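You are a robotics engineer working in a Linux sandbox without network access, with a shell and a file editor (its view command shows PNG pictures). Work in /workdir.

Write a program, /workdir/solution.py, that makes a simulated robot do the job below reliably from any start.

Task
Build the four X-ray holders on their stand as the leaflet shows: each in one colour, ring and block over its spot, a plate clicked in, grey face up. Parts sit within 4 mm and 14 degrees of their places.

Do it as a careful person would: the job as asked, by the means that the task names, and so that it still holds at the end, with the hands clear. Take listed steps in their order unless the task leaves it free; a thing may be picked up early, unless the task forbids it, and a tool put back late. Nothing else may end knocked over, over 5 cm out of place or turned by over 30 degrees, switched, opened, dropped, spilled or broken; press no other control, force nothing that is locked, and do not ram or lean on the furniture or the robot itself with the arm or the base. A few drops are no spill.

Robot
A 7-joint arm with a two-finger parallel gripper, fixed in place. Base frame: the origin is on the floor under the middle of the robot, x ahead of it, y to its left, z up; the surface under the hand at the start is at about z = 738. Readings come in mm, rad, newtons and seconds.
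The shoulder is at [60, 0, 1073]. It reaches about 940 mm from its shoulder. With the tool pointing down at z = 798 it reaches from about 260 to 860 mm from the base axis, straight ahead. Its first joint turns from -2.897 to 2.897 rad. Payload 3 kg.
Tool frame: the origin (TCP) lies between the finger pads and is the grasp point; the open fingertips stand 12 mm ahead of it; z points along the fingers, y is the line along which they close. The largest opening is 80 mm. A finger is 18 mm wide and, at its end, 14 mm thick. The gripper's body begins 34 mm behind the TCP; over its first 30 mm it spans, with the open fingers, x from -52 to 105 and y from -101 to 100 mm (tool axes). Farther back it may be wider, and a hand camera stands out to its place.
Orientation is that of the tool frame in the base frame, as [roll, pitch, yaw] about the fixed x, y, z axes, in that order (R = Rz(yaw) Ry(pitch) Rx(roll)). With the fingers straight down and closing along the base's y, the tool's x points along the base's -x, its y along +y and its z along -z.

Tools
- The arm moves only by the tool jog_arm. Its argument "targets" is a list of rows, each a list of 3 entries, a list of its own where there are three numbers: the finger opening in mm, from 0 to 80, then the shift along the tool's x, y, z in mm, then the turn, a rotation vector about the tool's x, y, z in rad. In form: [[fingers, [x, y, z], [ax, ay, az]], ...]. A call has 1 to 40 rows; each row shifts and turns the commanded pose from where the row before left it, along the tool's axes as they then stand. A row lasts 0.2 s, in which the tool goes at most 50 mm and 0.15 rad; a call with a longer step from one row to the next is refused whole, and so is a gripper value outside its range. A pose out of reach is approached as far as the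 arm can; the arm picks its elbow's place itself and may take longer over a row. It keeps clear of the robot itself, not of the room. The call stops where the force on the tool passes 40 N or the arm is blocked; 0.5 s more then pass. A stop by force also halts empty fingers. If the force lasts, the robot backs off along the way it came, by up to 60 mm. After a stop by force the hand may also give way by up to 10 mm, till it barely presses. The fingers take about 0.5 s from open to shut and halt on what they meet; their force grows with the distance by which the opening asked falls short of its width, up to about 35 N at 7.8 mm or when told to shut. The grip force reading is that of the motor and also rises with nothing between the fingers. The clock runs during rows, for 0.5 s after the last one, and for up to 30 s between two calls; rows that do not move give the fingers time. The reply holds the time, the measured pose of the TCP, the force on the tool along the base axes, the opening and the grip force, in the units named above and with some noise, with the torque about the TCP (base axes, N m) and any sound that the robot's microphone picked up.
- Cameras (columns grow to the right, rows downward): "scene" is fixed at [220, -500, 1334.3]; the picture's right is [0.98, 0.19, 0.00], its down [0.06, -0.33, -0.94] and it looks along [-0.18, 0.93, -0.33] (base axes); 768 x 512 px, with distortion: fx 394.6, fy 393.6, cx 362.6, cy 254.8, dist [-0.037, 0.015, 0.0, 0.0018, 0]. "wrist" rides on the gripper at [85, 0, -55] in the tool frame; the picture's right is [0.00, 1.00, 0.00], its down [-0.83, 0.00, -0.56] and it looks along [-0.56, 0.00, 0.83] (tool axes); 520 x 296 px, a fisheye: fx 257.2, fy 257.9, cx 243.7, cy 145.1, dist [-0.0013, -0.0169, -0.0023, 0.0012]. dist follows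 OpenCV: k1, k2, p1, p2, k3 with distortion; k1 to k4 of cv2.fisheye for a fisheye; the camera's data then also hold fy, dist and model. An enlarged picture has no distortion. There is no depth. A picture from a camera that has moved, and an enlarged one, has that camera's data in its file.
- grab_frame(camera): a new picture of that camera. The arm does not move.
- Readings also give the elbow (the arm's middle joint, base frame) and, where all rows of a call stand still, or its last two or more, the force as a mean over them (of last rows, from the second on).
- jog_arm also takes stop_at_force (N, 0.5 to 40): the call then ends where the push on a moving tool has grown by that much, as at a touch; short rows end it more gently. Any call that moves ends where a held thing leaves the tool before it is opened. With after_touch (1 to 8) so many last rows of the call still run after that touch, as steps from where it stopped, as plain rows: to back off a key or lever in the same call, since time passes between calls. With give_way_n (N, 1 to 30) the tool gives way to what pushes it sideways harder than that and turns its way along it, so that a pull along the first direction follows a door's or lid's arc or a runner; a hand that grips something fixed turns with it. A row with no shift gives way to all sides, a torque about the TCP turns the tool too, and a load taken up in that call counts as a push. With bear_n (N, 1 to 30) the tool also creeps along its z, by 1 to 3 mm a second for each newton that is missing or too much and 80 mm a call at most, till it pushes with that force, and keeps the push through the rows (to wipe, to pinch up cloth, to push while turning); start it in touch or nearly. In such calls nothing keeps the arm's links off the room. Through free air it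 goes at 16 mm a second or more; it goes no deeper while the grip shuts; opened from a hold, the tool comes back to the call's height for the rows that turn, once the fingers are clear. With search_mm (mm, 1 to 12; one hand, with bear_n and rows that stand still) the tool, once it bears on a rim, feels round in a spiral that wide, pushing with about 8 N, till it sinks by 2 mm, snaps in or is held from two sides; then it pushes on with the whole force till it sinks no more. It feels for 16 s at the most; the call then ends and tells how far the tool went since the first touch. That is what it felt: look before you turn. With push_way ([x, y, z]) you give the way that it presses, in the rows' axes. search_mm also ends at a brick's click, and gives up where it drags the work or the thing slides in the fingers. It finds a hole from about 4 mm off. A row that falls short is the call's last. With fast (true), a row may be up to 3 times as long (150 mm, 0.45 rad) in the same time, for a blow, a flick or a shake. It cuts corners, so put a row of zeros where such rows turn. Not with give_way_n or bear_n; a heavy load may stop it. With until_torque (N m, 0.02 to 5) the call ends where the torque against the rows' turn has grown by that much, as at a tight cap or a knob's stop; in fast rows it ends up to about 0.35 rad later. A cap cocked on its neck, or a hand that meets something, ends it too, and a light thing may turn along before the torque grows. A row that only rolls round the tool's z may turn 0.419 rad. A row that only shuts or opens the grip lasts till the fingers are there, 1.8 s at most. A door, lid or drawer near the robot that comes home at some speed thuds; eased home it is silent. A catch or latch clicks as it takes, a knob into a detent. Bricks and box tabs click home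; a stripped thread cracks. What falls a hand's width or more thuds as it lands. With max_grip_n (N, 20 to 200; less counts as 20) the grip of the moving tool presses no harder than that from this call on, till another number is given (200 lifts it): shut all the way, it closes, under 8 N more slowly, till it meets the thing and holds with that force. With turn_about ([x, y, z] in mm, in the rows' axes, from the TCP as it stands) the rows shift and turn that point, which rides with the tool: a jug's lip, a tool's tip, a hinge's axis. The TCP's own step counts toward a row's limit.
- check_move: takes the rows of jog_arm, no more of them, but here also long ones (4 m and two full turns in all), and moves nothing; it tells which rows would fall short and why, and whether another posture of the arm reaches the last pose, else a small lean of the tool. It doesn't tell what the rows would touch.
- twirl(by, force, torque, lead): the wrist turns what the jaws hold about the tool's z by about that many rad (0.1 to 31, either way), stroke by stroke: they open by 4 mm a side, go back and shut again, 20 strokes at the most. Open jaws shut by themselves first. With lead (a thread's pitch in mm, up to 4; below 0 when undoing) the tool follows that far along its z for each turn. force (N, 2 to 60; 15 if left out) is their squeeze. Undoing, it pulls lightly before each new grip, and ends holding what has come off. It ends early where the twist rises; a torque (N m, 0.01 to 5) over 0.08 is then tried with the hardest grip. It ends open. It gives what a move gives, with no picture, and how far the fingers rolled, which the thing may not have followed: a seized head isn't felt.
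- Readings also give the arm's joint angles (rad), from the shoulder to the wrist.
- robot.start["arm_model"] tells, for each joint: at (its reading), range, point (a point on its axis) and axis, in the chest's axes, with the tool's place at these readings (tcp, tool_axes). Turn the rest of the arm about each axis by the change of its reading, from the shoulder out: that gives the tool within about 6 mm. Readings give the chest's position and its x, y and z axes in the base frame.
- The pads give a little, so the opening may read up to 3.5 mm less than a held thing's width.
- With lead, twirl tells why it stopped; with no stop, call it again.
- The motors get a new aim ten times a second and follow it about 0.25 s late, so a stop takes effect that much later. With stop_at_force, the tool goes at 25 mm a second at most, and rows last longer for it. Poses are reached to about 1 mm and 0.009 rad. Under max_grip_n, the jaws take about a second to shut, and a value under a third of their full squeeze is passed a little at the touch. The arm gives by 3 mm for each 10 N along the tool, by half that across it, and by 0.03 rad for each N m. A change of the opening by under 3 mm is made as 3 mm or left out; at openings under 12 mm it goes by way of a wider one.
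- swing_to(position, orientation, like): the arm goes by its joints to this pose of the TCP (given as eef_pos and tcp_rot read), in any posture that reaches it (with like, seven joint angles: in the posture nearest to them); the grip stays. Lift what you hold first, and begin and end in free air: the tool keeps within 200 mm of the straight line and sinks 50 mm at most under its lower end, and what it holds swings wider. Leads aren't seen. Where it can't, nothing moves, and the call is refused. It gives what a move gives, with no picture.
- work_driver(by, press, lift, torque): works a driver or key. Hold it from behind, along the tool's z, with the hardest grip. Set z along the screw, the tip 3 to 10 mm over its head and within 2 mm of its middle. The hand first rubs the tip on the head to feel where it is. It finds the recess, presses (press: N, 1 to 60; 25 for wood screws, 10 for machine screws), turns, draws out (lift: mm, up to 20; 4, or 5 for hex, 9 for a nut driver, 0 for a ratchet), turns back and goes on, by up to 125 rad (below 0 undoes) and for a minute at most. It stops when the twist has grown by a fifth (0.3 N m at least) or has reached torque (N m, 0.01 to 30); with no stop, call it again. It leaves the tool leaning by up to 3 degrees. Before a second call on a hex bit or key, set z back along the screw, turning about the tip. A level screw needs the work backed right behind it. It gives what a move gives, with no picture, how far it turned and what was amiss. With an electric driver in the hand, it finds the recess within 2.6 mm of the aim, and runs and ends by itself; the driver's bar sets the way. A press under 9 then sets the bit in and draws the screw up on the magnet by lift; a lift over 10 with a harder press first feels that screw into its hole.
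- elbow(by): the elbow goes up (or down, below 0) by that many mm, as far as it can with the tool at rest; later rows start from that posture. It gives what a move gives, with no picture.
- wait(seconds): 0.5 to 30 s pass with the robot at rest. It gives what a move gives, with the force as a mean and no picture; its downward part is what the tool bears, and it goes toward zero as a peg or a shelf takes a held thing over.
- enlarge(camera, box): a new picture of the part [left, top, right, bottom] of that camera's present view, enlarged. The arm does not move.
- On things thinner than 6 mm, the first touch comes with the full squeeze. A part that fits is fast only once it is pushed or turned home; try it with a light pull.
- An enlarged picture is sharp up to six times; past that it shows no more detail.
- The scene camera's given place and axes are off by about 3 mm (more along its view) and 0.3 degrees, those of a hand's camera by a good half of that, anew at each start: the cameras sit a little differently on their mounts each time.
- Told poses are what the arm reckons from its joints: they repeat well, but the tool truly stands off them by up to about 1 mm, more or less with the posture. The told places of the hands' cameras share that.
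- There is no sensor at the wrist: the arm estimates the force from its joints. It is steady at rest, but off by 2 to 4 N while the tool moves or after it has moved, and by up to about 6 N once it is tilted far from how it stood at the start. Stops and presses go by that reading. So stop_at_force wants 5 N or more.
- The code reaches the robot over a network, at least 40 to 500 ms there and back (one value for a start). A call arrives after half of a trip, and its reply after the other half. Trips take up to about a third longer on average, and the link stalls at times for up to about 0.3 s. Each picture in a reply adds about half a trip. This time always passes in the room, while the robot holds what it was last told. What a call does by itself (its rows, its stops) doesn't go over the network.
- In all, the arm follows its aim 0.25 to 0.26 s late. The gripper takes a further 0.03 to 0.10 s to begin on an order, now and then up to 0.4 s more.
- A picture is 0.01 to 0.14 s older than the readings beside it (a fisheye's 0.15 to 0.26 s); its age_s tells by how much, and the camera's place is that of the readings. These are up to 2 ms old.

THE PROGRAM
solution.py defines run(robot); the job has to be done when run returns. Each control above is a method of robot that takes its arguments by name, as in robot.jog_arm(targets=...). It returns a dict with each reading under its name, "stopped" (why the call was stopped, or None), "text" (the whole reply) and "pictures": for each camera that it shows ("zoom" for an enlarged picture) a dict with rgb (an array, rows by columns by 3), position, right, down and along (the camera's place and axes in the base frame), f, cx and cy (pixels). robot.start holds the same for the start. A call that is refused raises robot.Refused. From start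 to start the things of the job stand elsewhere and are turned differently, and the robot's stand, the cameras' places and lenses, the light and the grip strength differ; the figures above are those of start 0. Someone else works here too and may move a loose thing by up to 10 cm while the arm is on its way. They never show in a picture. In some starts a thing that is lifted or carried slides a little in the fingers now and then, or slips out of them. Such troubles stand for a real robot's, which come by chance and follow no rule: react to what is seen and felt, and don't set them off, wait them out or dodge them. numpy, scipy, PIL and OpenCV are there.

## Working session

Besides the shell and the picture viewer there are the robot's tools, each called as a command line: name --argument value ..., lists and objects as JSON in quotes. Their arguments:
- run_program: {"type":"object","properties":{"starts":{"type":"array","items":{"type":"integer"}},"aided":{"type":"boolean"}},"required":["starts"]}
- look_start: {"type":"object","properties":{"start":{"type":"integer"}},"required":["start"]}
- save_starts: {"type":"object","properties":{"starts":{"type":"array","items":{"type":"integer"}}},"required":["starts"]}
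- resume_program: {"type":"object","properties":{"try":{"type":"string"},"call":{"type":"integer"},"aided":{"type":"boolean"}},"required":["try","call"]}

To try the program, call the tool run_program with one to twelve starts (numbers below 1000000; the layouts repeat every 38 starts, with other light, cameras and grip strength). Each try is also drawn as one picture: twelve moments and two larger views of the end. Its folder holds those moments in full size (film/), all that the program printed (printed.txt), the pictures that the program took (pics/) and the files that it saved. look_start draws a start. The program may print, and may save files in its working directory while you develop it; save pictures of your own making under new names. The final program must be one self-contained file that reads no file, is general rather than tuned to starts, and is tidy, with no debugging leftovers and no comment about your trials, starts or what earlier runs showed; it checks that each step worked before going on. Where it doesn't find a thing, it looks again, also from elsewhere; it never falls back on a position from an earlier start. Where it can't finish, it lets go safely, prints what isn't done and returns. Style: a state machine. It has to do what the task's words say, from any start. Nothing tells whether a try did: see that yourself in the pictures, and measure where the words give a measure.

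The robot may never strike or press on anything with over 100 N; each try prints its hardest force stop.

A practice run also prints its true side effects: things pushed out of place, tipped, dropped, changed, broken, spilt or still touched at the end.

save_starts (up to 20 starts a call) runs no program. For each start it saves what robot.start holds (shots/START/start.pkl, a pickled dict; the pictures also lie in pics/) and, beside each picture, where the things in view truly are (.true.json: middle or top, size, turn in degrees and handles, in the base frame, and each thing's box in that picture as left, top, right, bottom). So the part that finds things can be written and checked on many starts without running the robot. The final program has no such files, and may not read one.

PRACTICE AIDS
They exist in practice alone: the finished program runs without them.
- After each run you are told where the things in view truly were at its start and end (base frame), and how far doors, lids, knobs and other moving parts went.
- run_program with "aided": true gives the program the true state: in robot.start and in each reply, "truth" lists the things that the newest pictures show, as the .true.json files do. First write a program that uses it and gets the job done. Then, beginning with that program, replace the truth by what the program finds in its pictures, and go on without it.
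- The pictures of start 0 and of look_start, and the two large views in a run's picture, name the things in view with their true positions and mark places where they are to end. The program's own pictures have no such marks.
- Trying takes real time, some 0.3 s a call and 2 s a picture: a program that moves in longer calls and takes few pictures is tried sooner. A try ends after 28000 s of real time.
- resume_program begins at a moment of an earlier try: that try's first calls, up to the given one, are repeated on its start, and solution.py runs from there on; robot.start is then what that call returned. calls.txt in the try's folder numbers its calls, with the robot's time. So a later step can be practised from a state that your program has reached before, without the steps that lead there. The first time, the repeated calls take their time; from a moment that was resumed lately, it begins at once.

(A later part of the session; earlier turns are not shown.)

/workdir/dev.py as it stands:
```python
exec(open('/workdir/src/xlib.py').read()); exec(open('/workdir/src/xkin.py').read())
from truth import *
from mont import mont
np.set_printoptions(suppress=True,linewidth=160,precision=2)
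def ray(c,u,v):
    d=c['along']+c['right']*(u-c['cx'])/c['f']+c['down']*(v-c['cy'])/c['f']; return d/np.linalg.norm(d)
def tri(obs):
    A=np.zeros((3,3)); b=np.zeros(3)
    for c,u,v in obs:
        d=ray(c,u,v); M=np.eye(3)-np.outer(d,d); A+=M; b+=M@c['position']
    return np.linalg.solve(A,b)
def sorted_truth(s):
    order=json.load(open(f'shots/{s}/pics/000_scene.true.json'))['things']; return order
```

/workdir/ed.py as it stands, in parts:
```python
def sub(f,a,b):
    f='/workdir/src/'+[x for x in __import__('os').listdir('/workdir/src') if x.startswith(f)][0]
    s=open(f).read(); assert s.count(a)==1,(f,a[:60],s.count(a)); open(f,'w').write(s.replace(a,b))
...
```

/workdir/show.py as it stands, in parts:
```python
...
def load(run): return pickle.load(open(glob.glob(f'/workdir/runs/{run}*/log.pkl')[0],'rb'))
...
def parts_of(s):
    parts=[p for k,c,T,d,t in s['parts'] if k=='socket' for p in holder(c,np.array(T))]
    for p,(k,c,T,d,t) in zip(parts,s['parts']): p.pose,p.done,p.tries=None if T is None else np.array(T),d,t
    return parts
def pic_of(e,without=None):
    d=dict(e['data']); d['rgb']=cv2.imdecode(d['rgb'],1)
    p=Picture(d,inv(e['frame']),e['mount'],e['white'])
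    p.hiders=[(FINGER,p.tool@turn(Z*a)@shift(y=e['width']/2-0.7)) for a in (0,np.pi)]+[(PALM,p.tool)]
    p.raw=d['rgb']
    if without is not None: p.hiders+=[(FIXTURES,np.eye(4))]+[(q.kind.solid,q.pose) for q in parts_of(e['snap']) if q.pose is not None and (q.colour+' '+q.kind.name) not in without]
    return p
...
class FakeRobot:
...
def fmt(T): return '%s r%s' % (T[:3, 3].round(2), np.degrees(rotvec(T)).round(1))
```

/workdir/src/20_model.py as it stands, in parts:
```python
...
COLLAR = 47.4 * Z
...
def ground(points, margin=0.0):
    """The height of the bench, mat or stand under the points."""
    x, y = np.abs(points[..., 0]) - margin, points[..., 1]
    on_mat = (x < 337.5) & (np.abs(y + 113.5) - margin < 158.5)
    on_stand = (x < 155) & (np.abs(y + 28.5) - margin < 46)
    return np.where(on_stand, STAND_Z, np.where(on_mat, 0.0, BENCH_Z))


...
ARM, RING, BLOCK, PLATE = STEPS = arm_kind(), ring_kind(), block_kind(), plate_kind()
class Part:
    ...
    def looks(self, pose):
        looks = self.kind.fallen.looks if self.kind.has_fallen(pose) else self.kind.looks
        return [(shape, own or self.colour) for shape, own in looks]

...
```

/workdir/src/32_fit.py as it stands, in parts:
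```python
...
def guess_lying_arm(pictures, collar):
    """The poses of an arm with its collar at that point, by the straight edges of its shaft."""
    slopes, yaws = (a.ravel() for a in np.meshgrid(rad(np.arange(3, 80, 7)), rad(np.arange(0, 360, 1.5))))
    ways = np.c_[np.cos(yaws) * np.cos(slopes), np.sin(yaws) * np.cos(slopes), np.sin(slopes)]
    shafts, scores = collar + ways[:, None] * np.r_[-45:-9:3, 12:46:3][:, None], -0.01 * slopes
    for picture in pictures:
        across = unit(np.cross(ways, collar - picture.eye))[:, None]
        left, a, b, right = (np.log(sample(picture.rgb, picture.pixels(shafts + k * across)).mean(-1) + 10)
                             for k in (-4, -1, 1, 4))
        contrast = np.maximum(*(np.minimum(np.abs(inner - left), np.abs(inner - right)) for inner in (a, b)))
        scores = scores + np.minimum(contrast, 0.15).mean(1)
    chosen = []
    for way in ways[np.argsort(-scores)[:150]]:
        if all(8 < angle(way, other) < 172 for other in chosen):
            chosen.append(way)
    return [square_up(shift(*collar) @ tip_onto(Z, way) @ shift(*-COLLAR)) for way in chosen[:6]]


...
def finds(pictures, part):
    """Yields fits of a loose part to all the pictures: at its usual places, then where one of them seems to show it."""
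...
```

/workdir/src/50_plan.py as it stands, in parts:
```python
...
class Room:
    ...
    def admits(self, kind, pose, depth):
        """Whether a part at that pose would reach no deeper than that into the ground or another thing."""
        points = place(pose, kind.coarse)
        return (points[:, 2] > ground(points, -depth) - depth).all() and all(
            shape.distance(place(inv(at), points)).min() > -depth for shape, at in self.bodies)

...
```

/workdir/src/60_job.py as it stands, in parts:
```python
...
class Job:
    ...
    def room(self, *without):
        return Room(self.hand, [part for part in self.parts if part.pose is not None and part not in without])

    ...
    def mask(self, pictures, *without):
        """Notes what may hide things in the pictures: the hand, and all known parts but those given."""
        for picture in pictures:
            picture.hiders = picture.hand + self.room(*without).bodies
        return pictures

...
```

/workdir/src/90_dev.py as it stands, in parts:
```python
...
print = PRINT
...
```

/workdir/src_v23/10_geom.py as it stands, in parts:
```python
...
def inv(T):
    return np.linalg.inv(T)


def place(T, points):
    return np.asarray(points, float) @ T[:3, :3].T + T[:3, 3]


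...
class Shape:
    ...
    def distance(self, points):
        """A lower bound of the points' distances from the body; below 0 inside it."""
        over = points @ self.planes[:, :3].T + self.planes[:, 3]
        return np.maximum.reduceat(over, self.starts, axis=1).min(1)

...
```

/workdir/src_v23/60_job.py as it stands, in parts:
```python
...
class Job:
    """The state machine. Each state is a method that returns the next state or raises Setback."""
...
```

```bash
cd /workdir && cat src/90_dev.py build.py show.py evfind.py seefind.py evsurvey.py chain.py ed.py py; ls runs; nproc
```

```text
# ================= development logging =================
import pickle, time, traceback
np.set_printoptions(suppress=True, linewidth=200, precision=2)
LOG = []
import builtins, io
DETAIL = io.StringIO()
def dprint(*a): builtins.print(*a, file=DETAIL)
def PRINT(*a): dprint('!!', *a); builtins.print(*a)
print = PRINT
OPT = dict(verbose=1, stop=None, resume=None)
def fmt(T): return '%s r%s' % (T[:3, 3].round(2), np.degrees(rotvec(T)).round(1))
class Spy:
    def __init__(s, robot): s.r = robot; s.start = robot.start; s.Refused = robot.Refused; s.n = OPT.get('call', 0); s.last = robot.start; s.truth = robot.start.get('truth')
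    def __getattr__(s, name):
        def f(**kw):
            s.n += 1
            r = getattr(s.r, name)(**kw)
            if r.get('truth'): s.truth = r['truth']
            if name in ('grab_frame', 'enlarge'): s.data = list(r['pictures'].values())[0]
            else: s.last = r
            return r
        return f
_photo = Hand.photo
def photo(self, points=None):
    p = _photo(self, points); d = dict(self.robot.data); d['rgb'] = cv2.imencode('.png', np.ascontiguousarray(d['rgb']))[1]
    p.entry = dict(data=d, frame=self.frame, mount=self.mount, white=self.white, width=self.width, n=self.robot.n, fits=[], snap=snap(JOB), state=JOB.now, part=str(JOB.part))
    LOG.append(p.entry); p.index = len(LOG) - 1
    return p
Hand.photo = photo
_call = Hand.call
RNG = np.random.default_rng(0)
def call(self, control, **kw):
    p = OPT.get('chaos', {}).get(JOB.part.kind.name, 0) if JOB.held is not None and self.width > 0.6 and JOB.part.tries < 5 and JOB.now in ('GRASP', 'CARRY', 'ALIGN') else 0
    if control != 'wait' and RNG.random() < p * (1 if control == 'swing_to' else 0.04 if JOB.now == 'ALIGN' else 0.3):
        if control == 'swing_to':
            q = self.joints + (np.array(kw['like']) - self.joints) * RNG.uniform(.1, 1); T = forward(q[None])[0][0]
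            _call(self, control, position=T[:3, 3].tolist(), like=q.tolist(), orientation=Rotation.from_matrix(T[:3, :3]).as_euler('xyz').tolist())
        else: _call(self, control, **dict(kw, targets=kw['targets'][:RNG.integers(1, len(kw['targets']) + 1)]))
        z = [0, 0, 0]; _call(self, 'jog_arm', targets=[[min(80, self.width + 14), z, z]] * 3 + [[0, z, z]] * 2)
        self.aim, self.steady = self.pose, False
        PRINT('  CHAOS #%d drops %s at %s, w %.1f' % (self.robot.n, JOB.part, self.pose[:3, 3].round(), self.width)); return False
    ok = _call(self, control, **kw); r = self.robot.last
    extra = [l for l in r['text'].split('\n') if l.split(':')[0] not in BASEKEYS and not l.startswith('stopped')]
    if OPT['verbose'] > 1 or not ok or extra or (OPT['verbose'] and JOB.now in ('INSERT', 'PRESS')):
        dprint('    #%d %s t%.1f at %s F%s w%.1f %s %s' % (self.robot.n, control, r['clock'], self.pose[:3, 3].round(1), (np.array(r['force']) @ self.frame[:3, :3]).round(1), r['width'], r['stopped'] or '', extra or ''))
    return ok
Hand.call = call
BASEKEYS = ['stops so far', 'clock', 'eef_pos', 'tcp_rot', 'force', 'moment', 'width', 'finger_force', 'joint angles', 'elbow', 'chest position', 'chest axes', 'mean force', "joints allow a turn about the tool's z of"]
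_fit = fit
def fit(pictures, looks, *a, **k):
    f = _fit(pictures, looks, *a, **k)
    name = next((k.name for k in STEPS + (STATION,) if looks[0][0] in (k.looks[0][0], k.under[0][0])), 'stand')
    for p in pictures:
        if hasattr(p, 'entry'): p.entry['fits'].append((name, looks[0][1], f.pose, f.share, f.length))
    FITS.append((name, looks[0][1], [getattr(p, 'index', -1) for p in pictures], f))
    return f
FITS = []
def snap(j):
    return dict(parts=[(p.kind.name, p.colour, None if p.pose is None else p.pose.tolist(), bool(p.done), p.tries) for p in j.parts],
                frame=j.hand.frame.tolist(), mount=j.hand.mount.tolist(), aim=j.hand.aim.tolist(), opening=j.hand.opening,
                part=j.parts.index(j.part) if j.part in j.parts else None, held=None if j.held is None else j.held.tolist(),
                width=j.pick.grasp.width if j.pick else 0)
def restore(j, s):
    j.hand.work_in(np.array(s['frame'])); j.hand.mount = np.array(s['mount']); j.hand.aim = np.array(s['aim']); j.hand.opening = s['opening']
    j.parts = [p for k, c, T, d, t in s['parts'] if k == 'socket' for p in holder(c, np.array(T))]
    for p, (k, c, T, d, t) in zip(j.parts, s['parts']): p.pose, p.done, p.tries = None if T is None else np.array(T), d, t
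    j.part = None if s['part'] is None else j.parts[s['part']]
    j.held = None if s['held'] is None else np.array(s['held'])
    for p in j.parts: p.latched |= p.done
    if j.part and j.part.base.done: j.grasps = j.room(*j.holder_of(j.part)).mounting(j.part, [g for g in j.part.kind.grasps if g.final])
    j.pick = Pick(0, Grasp(np.eye(4) if j.held is None else inv(j.held), s['width'], 0, True), None, 0)
SNAPS = []
class Stop(Exception): pass
def wrap(name):
    inner = getattr(Job, name.lower())
    def outer(self):
        self.now = name; t = time.process_time(); n = self.hand.robot.n; FITS.clear(); SNAPS.append((n, name, snap(self)))
        if OPT['stop'] and OPT['stop'](self, name): raise Stop
        try: return inner(self)
        finally:
            if name != 'CHOOSE':
                dprint('%s %s calls %d-%d t%.0f cpu %.1f' % (name, self.part or '', n, self.hand.robot.n, self.hand.robot.last.get('clock', 0), time.process_time() - t))
            groups = {}
            for k, c, idx, f in FITS: groups.setdefault((k, c, tuple(idx)), []).append(f)
            for (k, c, idx), fs in groups.items():
                f = max(fs, key=merit); dprint('    fit %s %s pics %s x%d share %.2f n%d %s' % (c, k, list(idx), len(fs), f.share, f.length, fmt(f.pose)))
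            if name == 'PLAN' and self.pick:
                g = self.pick.grasp; dprint('    pick cost %.1f opening %.0f tilt %.0f pad %s dir %s tumble %s' % (self.pick.cost, self.pick.opening, tilt(self.pick.pose @ g.tool), place(g.tool, 3 * Z).round(1), g.tool[:3, 2].round(2), not g.final))
            if name == 'ALIGN' and self.held is not None: dprint('    held vs grasp', fmt(self.pick.grasp.tool @ self.held), 'seat', fmt(self.part.seat()), 'now', fmt(self.hand.pose @ self.held))
            if name in ('VERIFY', 'LOCATE', 'SEARCH', 'SURVEY', 'ALIGN') and self.hand.robot.truth and self.part:
                for t in self.hand.robot.truth:
                    c = place(inv(self.hand.frame), t['centre']); p = self.part; T = self.hand.pose @ self.held if self.held is not None else p.pose
                    if t['name'].endswith(p.kind.name) and (t['name'].startswith(p.colour) or p.kind is PLATE and (T is None or norm(c - T[:3, 3]) < 30)):
                        dprint('    TRUTH', c.round(1), 'tilt', t['tilt'], 'mine', None if T is None else place(T, p.kind.solid.middle).round(1))
    setattr(Job, name.lower(), outer)
for _s in State:
    if hasattr(Job, _s.name.lower()): wrap(_s.name)
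def run(robot):
    global JOB, RNG
    RNG = np.random.default_rng(OPT.get('seed', 0) + int(abs(robot.start['eef_pos'][0]) * 10))
    LOG.clear(); SNAPS.clear()
    JOB = Job(Spy(robot)); JOB.now = ''
    try:
        if OPT['resume']:
            name, s = OPT['resume']; restore(JOB, s); JOB.hand.photo()
            if OPT.get('script'): OPT['script'](JOB)
            else:
                JOB.find_stand = lambda: State[name]; JOB.run()
        else: JOB.run()
    except Stop: PRINT('STOPPED by dev')
    except Exception: PRINT(traceback.format_exc())
    finally:
        dprint('frame', twist(JOB.hand.frame).round(4).tolist(), 'mount', twist(inv(MOUNT) @ JOB.hand.mount).round(4).tolist())
        open('detail.txt', 'w').write(DETAIL.getvalue()); DETAIL.seek(0); DETAIL.truncate()
        pickle.dump(dict(log=LOG, snaps=SNAPS), open('log.pkl', 'wb'))
"""build.py [final] [stop=EXPR] [resume=RUN:CALL] [v=N] [script=FILE]"""
import sys,glob,pickle
a=dict((x.split('=',1)+[''])[:2] for x in sys.argv[1:])
s=''.join(open(f).read().rstrip('\n')+('\n\n' if f.endswith('00_head.py') else '\n\n\n') for f in sorted(glob.glob('/workdir/src/[0-7][0-9]_*.py'))).rstrip()+'\n'
if 'final' not in a:
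    s+=open('/workdir/src/90_dev.py').read()
    if 'stop' in a: s+="OPT['stop']=lambda j,name: %s\n"%a['stop']
    if 'chaos' in a: s+="OPT['chaos']=dict(%s); OPT['seed']=%s\n"%(a['chaos'],a.get('seed',0))
    if 'v' in a: s+="OPT['verbose']=%s\n"%a['v']
    if 'resume' in a:
        run,n=a['resume'].split(':'); S=pickle.load(open(glob.glob(f'/workdir/runs/{run}*/log.pkl')[0],'rb'))['snaps']
        n,name,snap=[x for x in S if x[0]==int(n)][0]; print('resume',n,name)
        s+="OPT['resume']=%r; OPT['call']=%d\n"%((name,snap),n)
    if 'script' in a: s+=open(a['script']).read()+"\nOPT['script']=globals().get('script')\n"
open('/workdir/solution.py','w').write(s); compile(s,'s','exec'); print(s.count('\n'),'lines')
"""show.py RUN idx,idx,... [cols] [scale] [raw]"""
import sys
from dev2 import *
def load(run): return pickle.load(open(glob.glob(f'/workdir/runs/{run}*/log.pkl')[0],'rb'))
KINDS={k.name:k for k in STEPS+(STATION,)}
def parts_of(s):
    parts=[p for k,c,T,d,t in s['parts'] if k=='socket' for p in holder(c,np.array(T))]
    for p,(k,c,T,d,t) in zip(parts,s['parts']): p.pose,p.done,p.tries=None if T is None else np.array(T),d,t
    return parts
def pic_of(e,without=None):
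    d=dict(e['data']); d['rgb']=cv2.imdecode(d['rgb'],1)
    p=Picture(d,inv(e['frame']),e['mount'],e['white'])
    p.hiders=[(FINGER,p.tool@turn(Z*a)@shift(y=e['width']/2-0.7)) for a in (0,np.pi)]+[(PALM,p.tool)]
    p.raw=d['rgb']
    if without is not None: p.hiders+=[(FIXTURES,np.eye(4))]+[(q.kind.solid,q.pose) for q in parts_of(e['snap']) if q.pose is not None and (q.colour+' '+q.kind.name) not in without]
    return p
def show(L,idx,cols=3,scale=1,raw=False,out='tmp/a.png'):
    ims=[]
    for i in idx:
        e=L[i]; p=pic_of(e); best={}
        for k,c,T,sh,n in e['fits']:
            if k in KINDS and ((k,c) not in best or merit(Fit(T,sh,n))>merit(best[k,c])): best[k,c]=Fit(T,sh,n)
        p.rgb=p.raw
        im=draw(p,[] if raw else [(s,f.pose) for (k,c),f in best.items() for s,_ in KINDS[k].looks if f.share>0.2])
        cv2.putText(im,'%d #%d %s'%(i,e['n'],e['state']),(4,16),0,0.55,(0,0,255),2)
        ims.append(im)
    mont(ims,out,cols,scale)
if __name__=='__main__':
    a=sys.argv; idx=[j for x in a[2].split(',') for j in (range(int(x.split('-')[0]),int(x.split('-')[1])+1) if '-' in x else [int(x)])]
    show(load(a[1])['log'],idx,int(a[3]) if len(a)>3 else 3,float(a[4]) if len(a)>4 else 1,len(a)>5)
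class FakeRobot:
    Refused=RuntimeError
    def __init__(s): s.start=start(0)
def job_at(run,n,name=None):
    S=[x for x in load(run)['snaps'] if x[0]==n and name in (None,x[1])][0][2]
    j=Job(FakeRobot()); j.hand.work_in(np.array(S['frame'])); j.hand.mount=np.array(S['mount']); j.hand.aim=j.hand.pose=np.array(S['aim'])
    j.parts=parts_of(S); j.part=None if S['part'] is None else j.parts[S['part']]; j.held=None if S['held'] is None else np.array(S['held'])
    return j
def fmt(T): return '%s r%s' % (T[:3, 3].round(2), np.degrees(rotvec(T)).round(1))
"""evfind.py RUN [kinds] : re-finds parts in the last picture pair of each LOCATE/SEARCH from scratch; compares with the truth"""
from show import *
import re
np.set_printoptions(precision=1,suppress=True,linewidth=200)
run=sys.argv[1]; kinds=sys.argv[2].split(',') if len(sys.argv)>2 else list(KINDS)
L=load(run)['log']; txt=open(glob.glob(f'runs/{run}*/detail.txt')[0]).read()
for m in re.finditer(r"^(LOCATE|SEARCH) the (\w+) holder's (\w+) calls (\d+)-(\d+).*\n((?:    .*\n)*)",txt,re.M):
    st,c,k,a,b,body=m.groups(); idx=[i for i,e in enumerate(L) if int(a)<e['n']<=int(b)][-2:]
    tr=[(np.array(x.split(),float),t) for x,t in re.findall(r'TRUTH \[(.*?)\] tilt (\d+)',body)]
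    if k not in kinds or len(idx)<2 or not tr: continue
    e=L[idx[1]]; j=Job(FakeRobot()); j.parts=parts_of(e['snap']); part=[p for p in j.parts if p.colour==c and p.kind.name==k][0]
    if part.pose is not None and part.is_stored(part.pose) and tr[0][1]=='0' and 'all' not in sys.argv: continue
    part.pose=None; pics=[pic_of(L[i]) for i in idx[::-1]]
    for p in pics: p.hand=p.hiders
    t0=time.time(); f=j.find(part,j.mask(pics,part),3,0.9)
    mine=None if f.pose is None else place(f.pose,part.kind.solid.middle); t=min(tr,key=lambda t:0 if mine is None else norm(t[0]-mine))
    print(idx,c,k,'truth',t[0],t[1],'share %.2f n%s'%(f.share,f.length),'' if mine is None else 'err %s tilt %.0f'%(mine-t[0],angle(f.pose[:3,2],Z)),'%.1fs'%(time.time()-t0))
"""seefind.py RUN colour kind i,j [i,j ...]"""
from show import *
run,c,k=sys.argv[1:4]; L=load(run)['log']; ims=[]
for pair in sys.argv[4:]:
    idx=[int(x) for x in pair.split(',')]
    j=Job(FakeRobot()); j.parts=parts_of(L[idx[-1]]['snap']); part=[p for p in j.parts if p.colour==c and p.kind.name==k][0]; part.pose=None
    pics=[pic_of(L[i]) for i in idx[::-1]]
    for p in pics: p.hand=p.hiders
    f=j.find(part,j.mask(pics,part),3,0.9)
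    if f.pose is None: ims+=[draw(p,[]) for p in pics]; continue
    print(idx,f.share,fmt(f.pose))
    for p in pics:
        E=trace([p],part.looks(f.pose),f.pose,1.5); print('   ',[(e.colour,round(judge([e],f.pose).share,2)) for e in E])
        ims.append(draw(p,[(s,f.pose) for s,_ in part.looks(f.pose)],edges=E))
mont(ims,'tmp/a.png',2 if len(ims)<5 else 3,1.3 if len(ims)<5 else 1)
from show import *
import sys
np.set_printoptions(precision=1,suppress=True,linewidth=200)
for run in sys.argv[1:]:
    D=load(run); L=[e for e in D['log'] if e['state']=='SURVEY'][:3]
    j=job_at(run,[s for s in D['snaps'] if s[1]=='SURVEY'][0][0],'SURVEY')
    ref={}
    for n,name,s in D['snaps']:
        if name=='PLAN': k,c,T,d,t=s['parts'][s['part']]; ref.setdefault((k,c),np.array(T))
    pics=[pic_of(e) for e in L]
    for p in pics: p.hand=p.hiders
    t0=time.time(); out=[]
    for part in (p for k in STEPS for p in j.parts if p.kind is k):
        f=best_of(finds(j.mask(pics),part),SURE); part.pose=f.pose; R=ref.get((part.kind.name,part.colour))
        if part.kind in (RING,BLOCK) or f.share<.8: out.append('%s %s %.2f %s'%(part.colour[0],part.kind.name,f.share,'-' if R is None or f.pose is None else '%.1f'%norm(place(R,part.kind.coarse)-place(f.pose,part.kind.coarse),axis=1).max()))
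    print(run,'%.0fs'%(time.time()-t0),' | '.join(out))
from show import *
np.set_printoptions(precision=2,suppress=True,linewidth=200)
j=job_at('015_start3',180,'PLAN'); hand=j.hand
for p in j.parts:
    if not p.done: p.pose=None
for kind,rests in ((BLOCK,BLOCK.rests),(RING,RING.rests),(PLATE,[-Z,Z]),(ARM,[unit(np.array([0,1,.06])),unit(np.array([0,1,-.1]))])):
    part=[p for p in j.parts if p.kind is kind][1]; j.part=part
    for q in j.parts:
        if q.colour==part.colour and q.kind in STEPS:
            q.done=STEPS.index(q.kind)<STEPS.index(kind); q.pose=q.seat() if q.done else None
    for down in rests:
      for yaw in (0,90,180,270):
        T=turn(Z*rad(yaw))@tip_onto(down,-Z)@shift(*-kind.solid.middle); T=shift(-230,-200,-place(T,kind.solid.corners)[:,2].min())@T
        part.pose=T; part.tries=1; t0=time.time()
        try: j.plan()
        except Setback as e: print(kind.name,down,yaw,e); continue
        g=j.pick.grasp; t=best_tumble(kind,g)
        print(kind.name,down,yaw,'FINAL' if g.final else 'c%.0f rel %s land %s drop %.1f reltilt %.0f'%(t.cost,t.down,t.landing,t.drop,angle(t.down,g.tool[:3,2])),'tilt %.0f'%tilt(j.pick.pose@g.tool),'pad',place(g.tool,5*Z).round(0),'dir',g.tool[:3,2],'w',g.width,'%.1fs'%(time.time()-t0))
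    part.pose=None
def sub(f,a,b):
    f='/workdir/src/'+[x for x in __import__('os').listdir('/workdir/src') if x.startswith(f)][0]
    s=open(f).read(); assert s.count(a)==1,(f,a[:60],s.count(a)); open(f,'w').write(s.replace(a,b))
def swap(f,start,end,new):
    """replace from start up to (not including) end"""
    f='/workdir/src/'+[x for x in __import__('os').listdir('/workdir/src') if x.startswith(f)][0]
    s=open(f).read(); assert s.count(start)==1,(start,s.count(start)); i=s.index(start); j=s.index(end,i+1) if end else len(s)
    open(f,'w').write(s[:i]+new+s[j:])
#!/bin/bash
PYTHONPATH=$PYTHONPATH:/workdir exec python3 "$@"
002_start0
003_start0
004_start2
005_start2
006_start0
007_start2
008_start2
009_start0
010_start0
011_start0
012_start0
013_start0
014_start0
015_start1
015_start2
015_start3
016_start2
017_start2
018_start2
019_start2
020_start2
021_start1
022_start1
023_start1
024_start4
024_start5
2
```

```bash
cd /workdir && cat dev2.py && python3 - <<'E'
from ed import *
sub('90',"if looks[0][0] in (k.looks[0][0], k.under[0][0])","if looks[0][0] in [s for s, _ in k.looks + k.fallen.looks]")
E
cat > tmp/d1.py <<'E'
from show import *
np.set_printoptions(precision=2,suppress=True,linewidth=200)
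run='024_start4'; L=load(run)['log']
for idx in ([30,31],[36,37]):
    j=Job(FakeRobot()); j.parts=parts_of(L[idx[-1]]['snap']); part=[p for p in j.parts if p.colour=='orange' and p.kind is ARM][0]; part.pose=None
    pics=[pic_of(L[i]) for i in idx[::-1]]
    for p in pics: p.hand=p.hiders
    j.mask(pics,part); room=j.room(part)
    for f in finds(pics,part):
        pts=place(f.pose,ARM.coarse)
        print(idx,round(f.share,2),f.length,fmt(f.pose),place(f.pose,COLLAR),room.admits(ARM,f.pose,3),(pts[:,2]-ground(pts,-3)).min(),[round(shape.distance(place(inv(at), pts)).min(),1) for shape,at in room.bodies if shape.distance(place(inv(at), pts)).min()<1])
E
./py tmp/d1.py
```

```text
import dev, pickle, json, time
from dev import matframe, sorted_truth, start, truth, mont
import glob
for f in sorted(glob.glob('/workdir/src/[0-7][0-9]_*.py')): exec(compile(open(f).read(),f,'exec'))
def draw(pic,items,flip=True,edges=None):
    im=np.clip(pic.rgb[:,:,::-1],0,255).astype(np.uint8).copy()
    for shape,pose in items:
        p,_=shape.outline(place(inv(pose),pic.eye)); w=place(pose,p)
        for u in pic.pixels(w[~hidden(pic.hiders,pic.eye,w)]): 
            if np.abs(u).max()<5000: cv2.circle(im,tuple((u*16).astype(int)),16,(0,255,255),-1,cv2.LINE_AA,4)
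    for e in edges or []:
        for u,f in zip(e.uv,e.found):
            if f: cv2.circle(im,tuple((u*16).astype(int)),12,(0,0,255),-1,cv2.LINE_AA,4)
    return im[::-1,::-1].copy() if flip else im
def bundle(P,free,bodies,reaches=(4,3,2,1.5,1,.7,.5,.4),mount=lambda P:nudge([P[k] for k in ('mx','my','mz','ma','mb','mc')]),prior={}):
    """bodies: (shapefn,posefn,colour,pics)"""
    from scipy.optimize import least_squares
    for reach in reaches:
        E=[]
        for sf,pf,col,pics in bodies:
            sh=Shape(sf(P),1.0); tree=cKDTree(sh.points); es=[]
            for pic in pics:
                pic.set_mount(MOUNT@mount(P)); e=Edges(pic,sh,col,pf(P),reach); e.idx=tree.query(e.points)[1]; es.append(e)
            E.append((sh,es))
        def res(x,split=False):
            Q=dict(P); Q.update(zip(free,x)); out=[]; M=MOUNT@mount(Q)
            for (sf,pf,col,pics),(sh,es) in zip(bodies,E):
                a,b=np.vstack(sf(Q))[sh.ends.T]; pts=a+(b-a)*sh.shares; T=pf(Q)
                for e in es:
                    e.points=pts[e.idx]; e.picture.set_mount(M); out.append((e.errors(T)+(e.normals@[Q.get('du',0),Q.get('dv',0)]+Q.get('fat',0))/e.scale)[e.found>0])
            if split: return out
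            return np.concatenate(out+[[(Q[k]-m)/s*0.1 for k,(m,s) in prior.items()]])
        r=least_squares(res,[P[k] for k in free],loss='cauchy',f_scale=reach/4,x_scale='jac',max_nfev=8); P.update(zip(free,r.x))
    print([(len(o),round(float(np.median(np.abs(o))),2)) for o in res(r.x,True) if len(o)])
    print({k:round(float(P[k]),4 if abs(P[k])<0.1 else 2) for k in free})
    return P
[30, 31] 0.1 141 [ -49.69 -208.78    0.19] r[-1.1 -0.4 -0. ] [ -50.   -207.86   47.58] False 0.1411354922243016 [np.float64(-6.7)]
[30, 31] 0.75 334 [  24.51 -152.77   15.53] r[  34.  -120.5  -99.1] [  -0.07 -113.27    6.46] False -23.871332657981913 [np.float64(0.8)]
[30, 31] 0.7 349 [-26.61 -74.18  11.9 ] r[93.8 28.9 25.5] [  -0.16 -113.1     6.13] False -4.9524620622752415 []
[30, 31] 0.63 316 [  22.2  -151.86   23.9 ] r[  33.7 -130.8  -89.9] [  -0.07 -113.51    7.17] False -35.338734747580276 []
[30, 31] 0.58 341 [  12.52 -157.58   20.13] r[  21.1 -135.1 -102.4] [  -0.39 -113.85    7.18] False -29.34984092135014 []
[30, 31] 0.74 303 [  26.43 -152.39    3.24] r[  32.  -103.9 -111.1] [  -0.07 -113.21    6.39] False -6.066519795149097 [np.float64(0.6)]
[30, 31] 0.67 322 [  22.36 -155.15    9.58] r[  29.1 -115.6 -108.3] [   0.1  -113.42    6.46] False -14.40850684129357 []
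[30, 31] 0.46 320 [  29.31 -101.21  -31.19] r[ 33.9 -25.7 -64.2] [   0.41 -111.29    5.  ] False -32.49321162354257 []
[30, 31] 0.62 313 [  21.65 -151.5    24.95] r[  34.  -132.4  -88.7] [  -0.17 -113.4     7.09] False -37.17967467376184 []
[30, 31] 0.46 311 [  31.34 -110.21  -28.51] r[ 33.9 -30.6 -80. ] [  -0.1  -113.45    6.81] False -29.781694432781954 []
[36, 37] 0.66 343 [ 281.53 -168.69  -29.15] r[39.9 -0.9  6. ] [ 282.5  -199.09    7.21] False -30.45979116889401 []
[36, 37] 0.62 342 [ 318.34 -215.75  -18.95] r[  34.8  -55.6 -102.9] [ 282.58 -199.37    7.5 ] False -20.557253082887406 []
[36, 37] 0.62 345 [ 276.31 -165.96  -25.89] r[45.3  1.9 14.8] [ 282.27 -199.05    7.52] False -27.360824589869 []
[36, 37] 0.58 328 [ 280.48 -224.25   47.43] r[  0.9 170.9  49.2] [ 282.37 -199.09    7.31] False -58.87437499641315 []
[36, 37] 0.57 283 [ 259.63 -204.09   48.4 ] r[ 96.3 124.1  31.6] [ 282.99 -199.71    7.39] False -60.22022643557501 []
[36, 37] 0.54 315 [ 274.05 -220.26   49.29] r[ 32.8 167.   42.9] [ 281.91 -198.93    7.69] False -60.90214230551126 []
[36, 37] 0.64 341 [ 249.65 -176.57   30.08] r[105.1  64.1  29.3] [ 283.5  -199.33    5.94] False -31.192291531797594 []
[36, 37] 0.56 342 [ 280.27 -172.98  -34.47] r[33.9  2.8  6.2] [ 283.92 -199.24    4.82] False -35.55865628811759 []
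[36, 37] 0.55 333 [ 283.19 -176.19  -34.18] r[28.9  0.  -4.1] [ 282.37 -199.06    7.33] False -35.132435586220026 []
[36, 37] 0.52 273 [ 261.36 -202.39   52.26] r[ 97.8 125.6  25.8] [ 282.14 -200.13    9.72] False -60.296250289164654 []
[36, 37] 0.55 285 [ 305.32 -201.29  -30.77] r[ 24.4 -23.8 -95.8] [ 281.58 -199.85   10.23] False -31.796131881794963 []
[36, 37] 0.48 321 [ 288.49 -181.06  -35.82] r[ 24.1  -2.5 -21.7] [ 282.82 -199.56    7.45] False -36.663485561844915 []
```

```bash
cd /workdir && python3 - <<'E'
from ed import *
sub('32',"""    shafts, scores = collar + ways[:, None] * np.r_[-45:-9:3, 12:46:3][:, None], -0.01 * slopes
""","""    shafts = collar + ways[:, None] * np.r_[-45:-9:3, 12:46:3][:, None]
    scores = -0.01 * slopes - (shafts[:, 0, 2] < ground(shafts[:, 0]) - 4)
""")
E
./py tmp/d1.py; ./py evfind.py 024_start4; ./py evfind.py 024_start5
```

```text
[30, 31] 0.1 141 [ -49.69 -208.78    0.19] r[-1.1 -0.4 -0. ] [ -50.   -207.86   47.58] False 0.1411354922243016 [np.float64(-6.7)]
[30, 31] 0.75 334 [  24.51 -152.77   15.53] r[  34.  -120.5  -99.1] [  -0.07 -113.27    6.46] False -23.871332657981913 [np.float64(0.8)]
[30, 31] 0.71 350 [-26.68 -74.3   12.59] r[94.5 29.9 24.9] [  -0.17 -113.04    6.01] False -6.390065255013436 []
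[30, 31] 0.69 350 [-26.65 -74.33  12.62] r[94.8 28.7 26. ] [  -0.15 -113.09    6.13] False -6.137215904189079 []
[30, 31] 0.69 347 [-27.4  -74.56  11.15] r[92.6 30.1 26.1] [  -0.09 -112.97    6.02] False -4.074907334280622 []
[30, 31] 0.69 337 [  27.74 -150.17   -1.87] r[  32.1  -96.8 -113.4] [  -0.17 -112.59    5.54] False -3.745321859215104 [np.float64(-0.0)]
[30, 31] 0.74 303 [  26.43 -152.39    3.24] r[  32.  -103.9 -111.1] [  -0.07 -113.21    6.39] False -6.066519795149097 [np.float64(0.6)]
[30, 31] 0.72 317 [  26.99 -151.78    2.21] r[  31.4 -102.2 -110.7] [  -0.06 -113.07    6.2 ] False -5.301811207576588 [np.float64(-0.0)]
[30, 31] 0.7 347 [-24.88 -73.5   -0.04] r[79.8 23.  26. ] [  -0.05 -113.35    6.44] True -1.9295302314670622 [np.float64(-0.9)]
[30, 31] 0.74 346 [-26.03 -73.61   7.02] r[88.1 26.2 25.9] [  -0.07 -113.26    6.29] True -0.07147311367974929 []
[30, 31] 0.7 351 [-26.59 -74.53  13.7 ] r[96.2 28.6 26.2] [  -0.14 -113.13    6.17] False -7.7565171011641745 []
[36, 37] 0.71 362 [ 314.09 -233.46    8.74] r[  40.5 -102.5 -101.7] [ 281.67 -198.89    8.38] True 2.0498421972357628 []
[36, 37] 0.73 359 [ 313.17 -234.33   11.38] r[  40.8 -106.7 -100.3] [ 281.75 -198.97    8.4 ] True 1.7587397068349624 []
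[36, 37] 0.69 354 [ 315.41 -230.66    3.39] r[  39.7  -91.8 -104.1] [ 280.82 -198.84    9.53] True 1.4831501053412466 []
[36, 37] 0.72 355 [ 314.71 -232.76    6.76] r[  40.7  -99.3 -103. ] [ 281.61 -198.86    8.38] True 2.162308507301197 []
[36, 37] 0.75 362 [ 314.95 -233.68    7.79] r[  40.6 -103.1 -101.5] [ 282.64 -199.01    7.03] True 0.665218933677405 []
[36, 37] 0.81 365 [ 314.32 -233.93    9.06] r[  40.2 -104.7 -100.7] [ 282.4  -198.93    7.33] True 0.8745489451726431 []
[36, 37] 0.71 355 [ 315.54 -231.45    3.39] r[  40.3  -94.  -104.6] [ 281.53 -198.81    8.38] True 1.4945784164892062 []
[30, 31] orange arm truth [   9.8 -126.3    5.7] 93 share 0.74 n346 err [-1.6  0.4  0.4] tilt 91 2.0s
[36, 37] orange arm truth [ 272.9 -187.7    5.7] 93 share 0.81 n365 err [-0.7 -0.1  1.1] tilt 92 1.5s
[45, 46] green arm truth [ 3.5 15.8 19.7] 116 share 0.89 n342 err [-0.3 -0.7  0.5] tilt 116 4.5s
[48, 49] orange arm truth [ 271.9 -191.1    5.7] 93 share 0.83 n355 err [-1.1 -0.5  1.5] tilt 91 1.7s
[71, 72] green arm truth [ 4.9 15.6 18.7] 116 share 0.69 n349 err [ 1.9  1.6 -3.9] tilt 115 4.9s
[74, 75] green arm truth [ 4.9 15.6 18.7] 116 share 0.83 n332 err [-0.4  1.1  0.1] tilt 116 4.6s
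[77, 78] orange arm truth [ 271.9 -191.1    5.7] 93 share 0.94 n356 err [-0.6  1.1  0.5] tilt 94 0.5s
[84, 85] green arm truth [ 5.7 16.3 18.7] 115 share 0.76 n332 err [-0.9  0.2  0.6] tilt 117 3.9s
[87, 88] green arm truth [ 5.7 16.3 18.7] 115 share 0.80 n294 err [-1.3  0.3  0.8] tilt 115 4.0s
[92, 93] green arm truth [ 5.7 16.3 18.7] 115 share 0.84 n328 err [-0.7  0.5 -0.3] tilt 116 6.2s
[96, 97] green arm truth [ 5.7 16.3 18.7] 115 share 0.84 n286 err [-0.6 -0.1  0.8] tilt 116 4.2s
[99, 100] green arm truth [ 5.7 16.3 18.7] 115 share 0.78 n334 err [-0.5  0.   0. ] tilt 117 4.9s
[102, 103] green arm truth [ 5.7 16.3 18.7] 115 share 0.83 n334 err [-1.   0.7 -0.3] tilt 115 5.0s
[105, 106] green arm truth [ 5.7 16.3 18.7] 115 share 0.74 n330 err [ 12.3 -23.2  14.8] tilt 59 4.2s
[108, 109] green arm truth [ 5.7 16.3 18.7] 115 share 0.79 n282 err [-0.8 -0.1  0.8] tilt 117 4.2s
[111, 112] purple ring truth [371.1 -88.1  -1.3] 0 share 0.86 n414 err [-0.2  0.3  0.1] tilt 0 2.8s
[115, 116] purple ring truth [372.5 -88.3  -1.3] 0 share 0.87 n413 err [-0.8  0.5 -0.2] tilt 0 2.4s
[122, 123] orange ring truth [-298.5  -19.2    8.6] 0 share 0.98 n425 err [-1.6  0.2  0. ] tilt 0 1.1s
[126, 127] orange ring truth [-263.   -12.1   11.6] 7 share 0.99 n420 err [-1.1  0.6  0.3] tilt 7 1.2s
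[134, 135] orange ring truth [-169.6 -170.8    8.6] 0 share 0.96 n432 err [-1.2 -0.3  0.7] tilt 0 1.3s
[141, 142] teal ring truth [208.9 -19.2   8.7] 0 share 0.95 n433 err [-0.4  1.   0. ] tilt 0 1.1s
[148, 149] orange block truth [ 205.7 -255.5    5.7] 29 share 0.99 n521 err [-0.6 -0.5  0.9] tilt 29 1.2s
[152, 153] purple block truth [-240.5 -246.7    5.6] 29 share 0.95 n533 err [-0.5  0.1  0.2] tilt 28 1.1s
[156, 157] purple block truth [-240.5 -246.7    5.6] 29 share 0.96 n537 err [-0.9  0.6  0.1] tilt 29 1.2s
[163, 164] orange block truth [ 211.  -230.5    5.7] 29 share 0.97 n538 err [-0.9  0.2  0.5] tilt 29 1.2s
[170, 171] teal block truth [ 387.7 -170.1   -4.3] 29 share 0.99 n527 err [-0.7  1.   0. ] tilt 29 1.2s
[174, 175] teal block truth [ 231.  -229.6    5.7] 29 share 0.98 n537 err [-0.8 -0.2  0.6] tilt 29 1.2s
[182, 183] teal block truth [-188.3 -230.     5.6] 29 share 0.92 n539 err [-0.8  0.1  0.3] tilt 28 1.2s
[203, 204] purple plate truth [ 116.4 -133.5    9.7] 0 share 0.52 n291 err [-80.   -4.1   9.2] tilt 45 1.1s
[206, 207] purple plate truth [ 268.5 -147.4    0.7] 180 share 0.99 n416 err [-0.6  1.6 -0.5] tilt 179 0.6s
[210, 211] purple plate truth [ 189.5 -232.5    0.7] 180 share 0.90 n416 err [-0.6  0.8  1. ] tilt 177 0.7s
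[221, 222] purple plate truth [ 171.2 -230.7    0.7] 180 share 0.57 n308 err [-57.8  15.6   6.9] tilt 2 1.0s
[247, 248] purple plate truth [ 171.2 -230.7    0.7] 180 share 0.85 n416 err [-0.8  1.   0.8] tilt 177 1.3s
[253, 254] purple plate truth [ 151.7 -233.7    0.7] 0 share 1.00 n308 err [-0.2  0.4  0.9] tilt 0 0.7s
[256, 257] purple plate truth [ 151.7 -233.7    0.7] 0 share 1.00 n308 err [-0.1  0.5  0.8] tilt 0 0.7s
[259, 260] purple plate truth [ 151.7 -233.7    0.7] 0 share 1.00 n308 err [-0.3  0.4  1. ] tilt 0 0.4s
[32, 33] green arm truth [ 73.4 -13.6  18.2] 96 share 0.84 n347 err [-2.1 -0.2  0.8] tilt 95 1.4s
[42, 43] green arm truth [ 289.5 -191.5    4.2] 93 share 0.85 n365 err [-0.9  0.9  1.5] tilt 92 1.4s
[60, 61] purple arm truth [41.5  0.6 75.2] 0 share 0.00 ninf  0.1s
[70, 71] purple arm truth [41.5  0.6 75.2] 0 share 0.00 ninf  0.1s
[80, 81] purple arm truth [41.5  0.6 75.2] 0 share 0.00 ninf  0.1s
[86, 87] teal arm truth [ 288.5 -193.5    4.2] 93 share 0.82 n358 err [-1.   0.3  2.2] tilt 93 1.2s
[91, 92] teal arm truth [ 290.1 -192.3    4.2] 93 share 0.89 n356 err [-1.3  0.9  2.1] tilt 90 1.6s
[97, 98] teal arm truth [ 229.6 -166.5    4.2] 93 share 0.92 n326 err [-1.4 -0.2  1.8] tilt 93 0.5s
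[100, 101] teal arm truth [ 229.6 -166.5    4.2] 93 share 0.79 n333 err [-1.4  0.1  1.1] tilt 91 1.4s
[104, 105] teal arm truth [ 293.1 -204.     4.2] 93 share 0.91 n363 err [-1.3  0.1  3.1] tilt 86 0.5s
[110, 111] teal arm truth [ 289.6 -177.3    4.2] 93 share 0.77 n352 err [-2.1  0.3  1. ] tilt 92 1.7s
[113, 114] teal arm truth [ 289.6 -177.3    4.2] 93 share 0.73 n352 err [-1.4  0.4  1.7] tilt 92 1.6s
[117, 118] teal arm truth [ 275.2 -191.4    4.2] 93 share 0.92 n352 err [-0.9 -0.   1.7] tilt 92 0.5s
[121, 122] teal arm truth [ 291.  -190.2    4.2] 94 share 0.93 n358 err [-1.9  0.6  2.7] tilt 90 0.5s
[126, 127] teal arm truth [ 291.6 -191.     4.2] 93 share 0.88 n355 err [-1.5  0.5  1.8] tilt 90 1.6s
[131, 132] teal arm truth [ 291.  -190.2    4.2] 93 share 0.91 n356 err [-1.9 -0.3  3.2] tilt 90 0.5s
[138, 139] teal ring truth [ 207.1 -105.     7.2] 0 share 0.94 n423 err [-1.3 -0.3  1.6] tilt 0 1.2s
[143, 144] teal ring truth [-85.7 -31.1  21.2] 0 share 0.00 ninf  2.8s
[147, 148] teal ring truth [-170.2 -226.     7.2] 0 share 0.95 n431 err [-1.4 -0.4  1.6] tilt 1 1.3s
[154, 155] green ring truth [-206.6  -17.9    7.2] 0 share 0.97 n427 err [-1.   0.   1.2] tilt 0 1.2s
[158, 159] green ring truth [-168.5 -229.8    7.2] 0 share 0.97 n430 err [-1.5 -0.5  1.4] tilt 1 1.2s
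[162, 163] green ring truth [-174.2 -222.8    7.2] 0 share 0.95 n431 err [-0.8 -0.   1.3] tilt 0 1.3s
[166, 167] green ring truth [-174.9 -223.4    7.2] 0 share 0.97 n429 err [-0.7 -0.2  0.7] tilt 1 1.3s
[169, 170] orange ring truth [-298.3  -17.2    7.2] 0 share 0.97 n429 err [-1.4 -0.8  1.3] tilt 0 1.2s
[178, 179] green ring truth [-168.8 -186.4    7.2] 0 share 0.96 n432 err [-1.5 -0.5  1. ] tilt 0 1.3s
[185, 186] green block truth [-268.3 -238.1    5.2] 29 share 0.97 n532 err [-1.3 -0.4  0.7] tilt 29 1.4s
[192, 193] orange block truth [ 190.2 -227.6    5.2] 29 share 0.99 n531 err [-0.9  0.   1.1] tilt 29 1.4s
[196, 197] orange block truth [ 165.8 -210.     5.2] 29 share 0.96 n512 err [-1.  -0.   0.8] tilt 29 1.3s
[216, 217] orange block truth [ -8.2   1.7 133.2] 2 share 0.97 n526 err [-1.7 -0.6  1.3] tilt 2 1.4s
[226, 227] orange block truth [ -8.2   1.7 133.2] 2 share 0.00 ninf  1.3s
[236, 237] orange block truth [ -8.2   1.7 133.2] 2 share 0.00 ninf  1.3s
[238, 239] teal block truth [394.3 -45.7  -4.8] 29 share 0.99 n489 err [-1.3  1.4 -0.1] tilt 29 1.2s
[242, 243] teal block truth [ 210.1 -234.8    5.2] 29 share 0.96 n549 err [-1.5 -0.2  0.3] tilt 29 1.3s
[247, 248] teal block truth [ 138.8 -150.9    5.2] 29 share 0.96 n499 err [-1.  -0.2  0.6] tilt 29 1.3s
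[252, 253] teal block truth [ 154.9 -153.3    5.2] 29 share 0.94 n535 err [-1.4 -0.3  0.7] tilt 28 1.3s
[270, 271] green plate truth [  96.3 -136.3    5.2] 19 share 1.00 n308 err [-1.9  0.1  1.7] tilt 19 0.7s
[272, 273] green plate truth [  96.3 -136.3    5.2] 19 share 1.00 n308 err [-1.9  0.2  1.8] tilt 19 0.7s
[274, 275] green plate truth [  96.3 -136.3    5.2] 19 share 1.00 n308 err [-1.8  0.2  1.9] tilt 18 0.7s
[276, 277] green plate truth [  96.3 -136.3    5.2] 19 share 1.00 n308 err [-2.1  0.1  1.1] tilt 19 0.7s
[278, 279] green plate truth [  96.3 -136.3    5.2] 19 share 1.00 n308 err [-2.  -0.1  1.8] tilt 19 0.6s
[294, 295] orange ring truth [-6.1  0.8 73.2] 3 share 0.00 ninf  2.4s
[296, 297] orange ring truth [-6.1  0.8 73.2] 3 share 0.00 ninf  2.4s
[298, 299] orange ring truth [-6.1  0.8 73.2] 3 share 0.00 ninf  2.4s
[300, 301] orange ring truth [-6.1  0.8 73.2] 3 share 0.00 ninf  3.5s
[302, 303] orange ring truth [-6.1  0.8 73.2] 3 share 0.88 n425 err [-1.6 -0.2  1.2] tilt 3 7.3s
```

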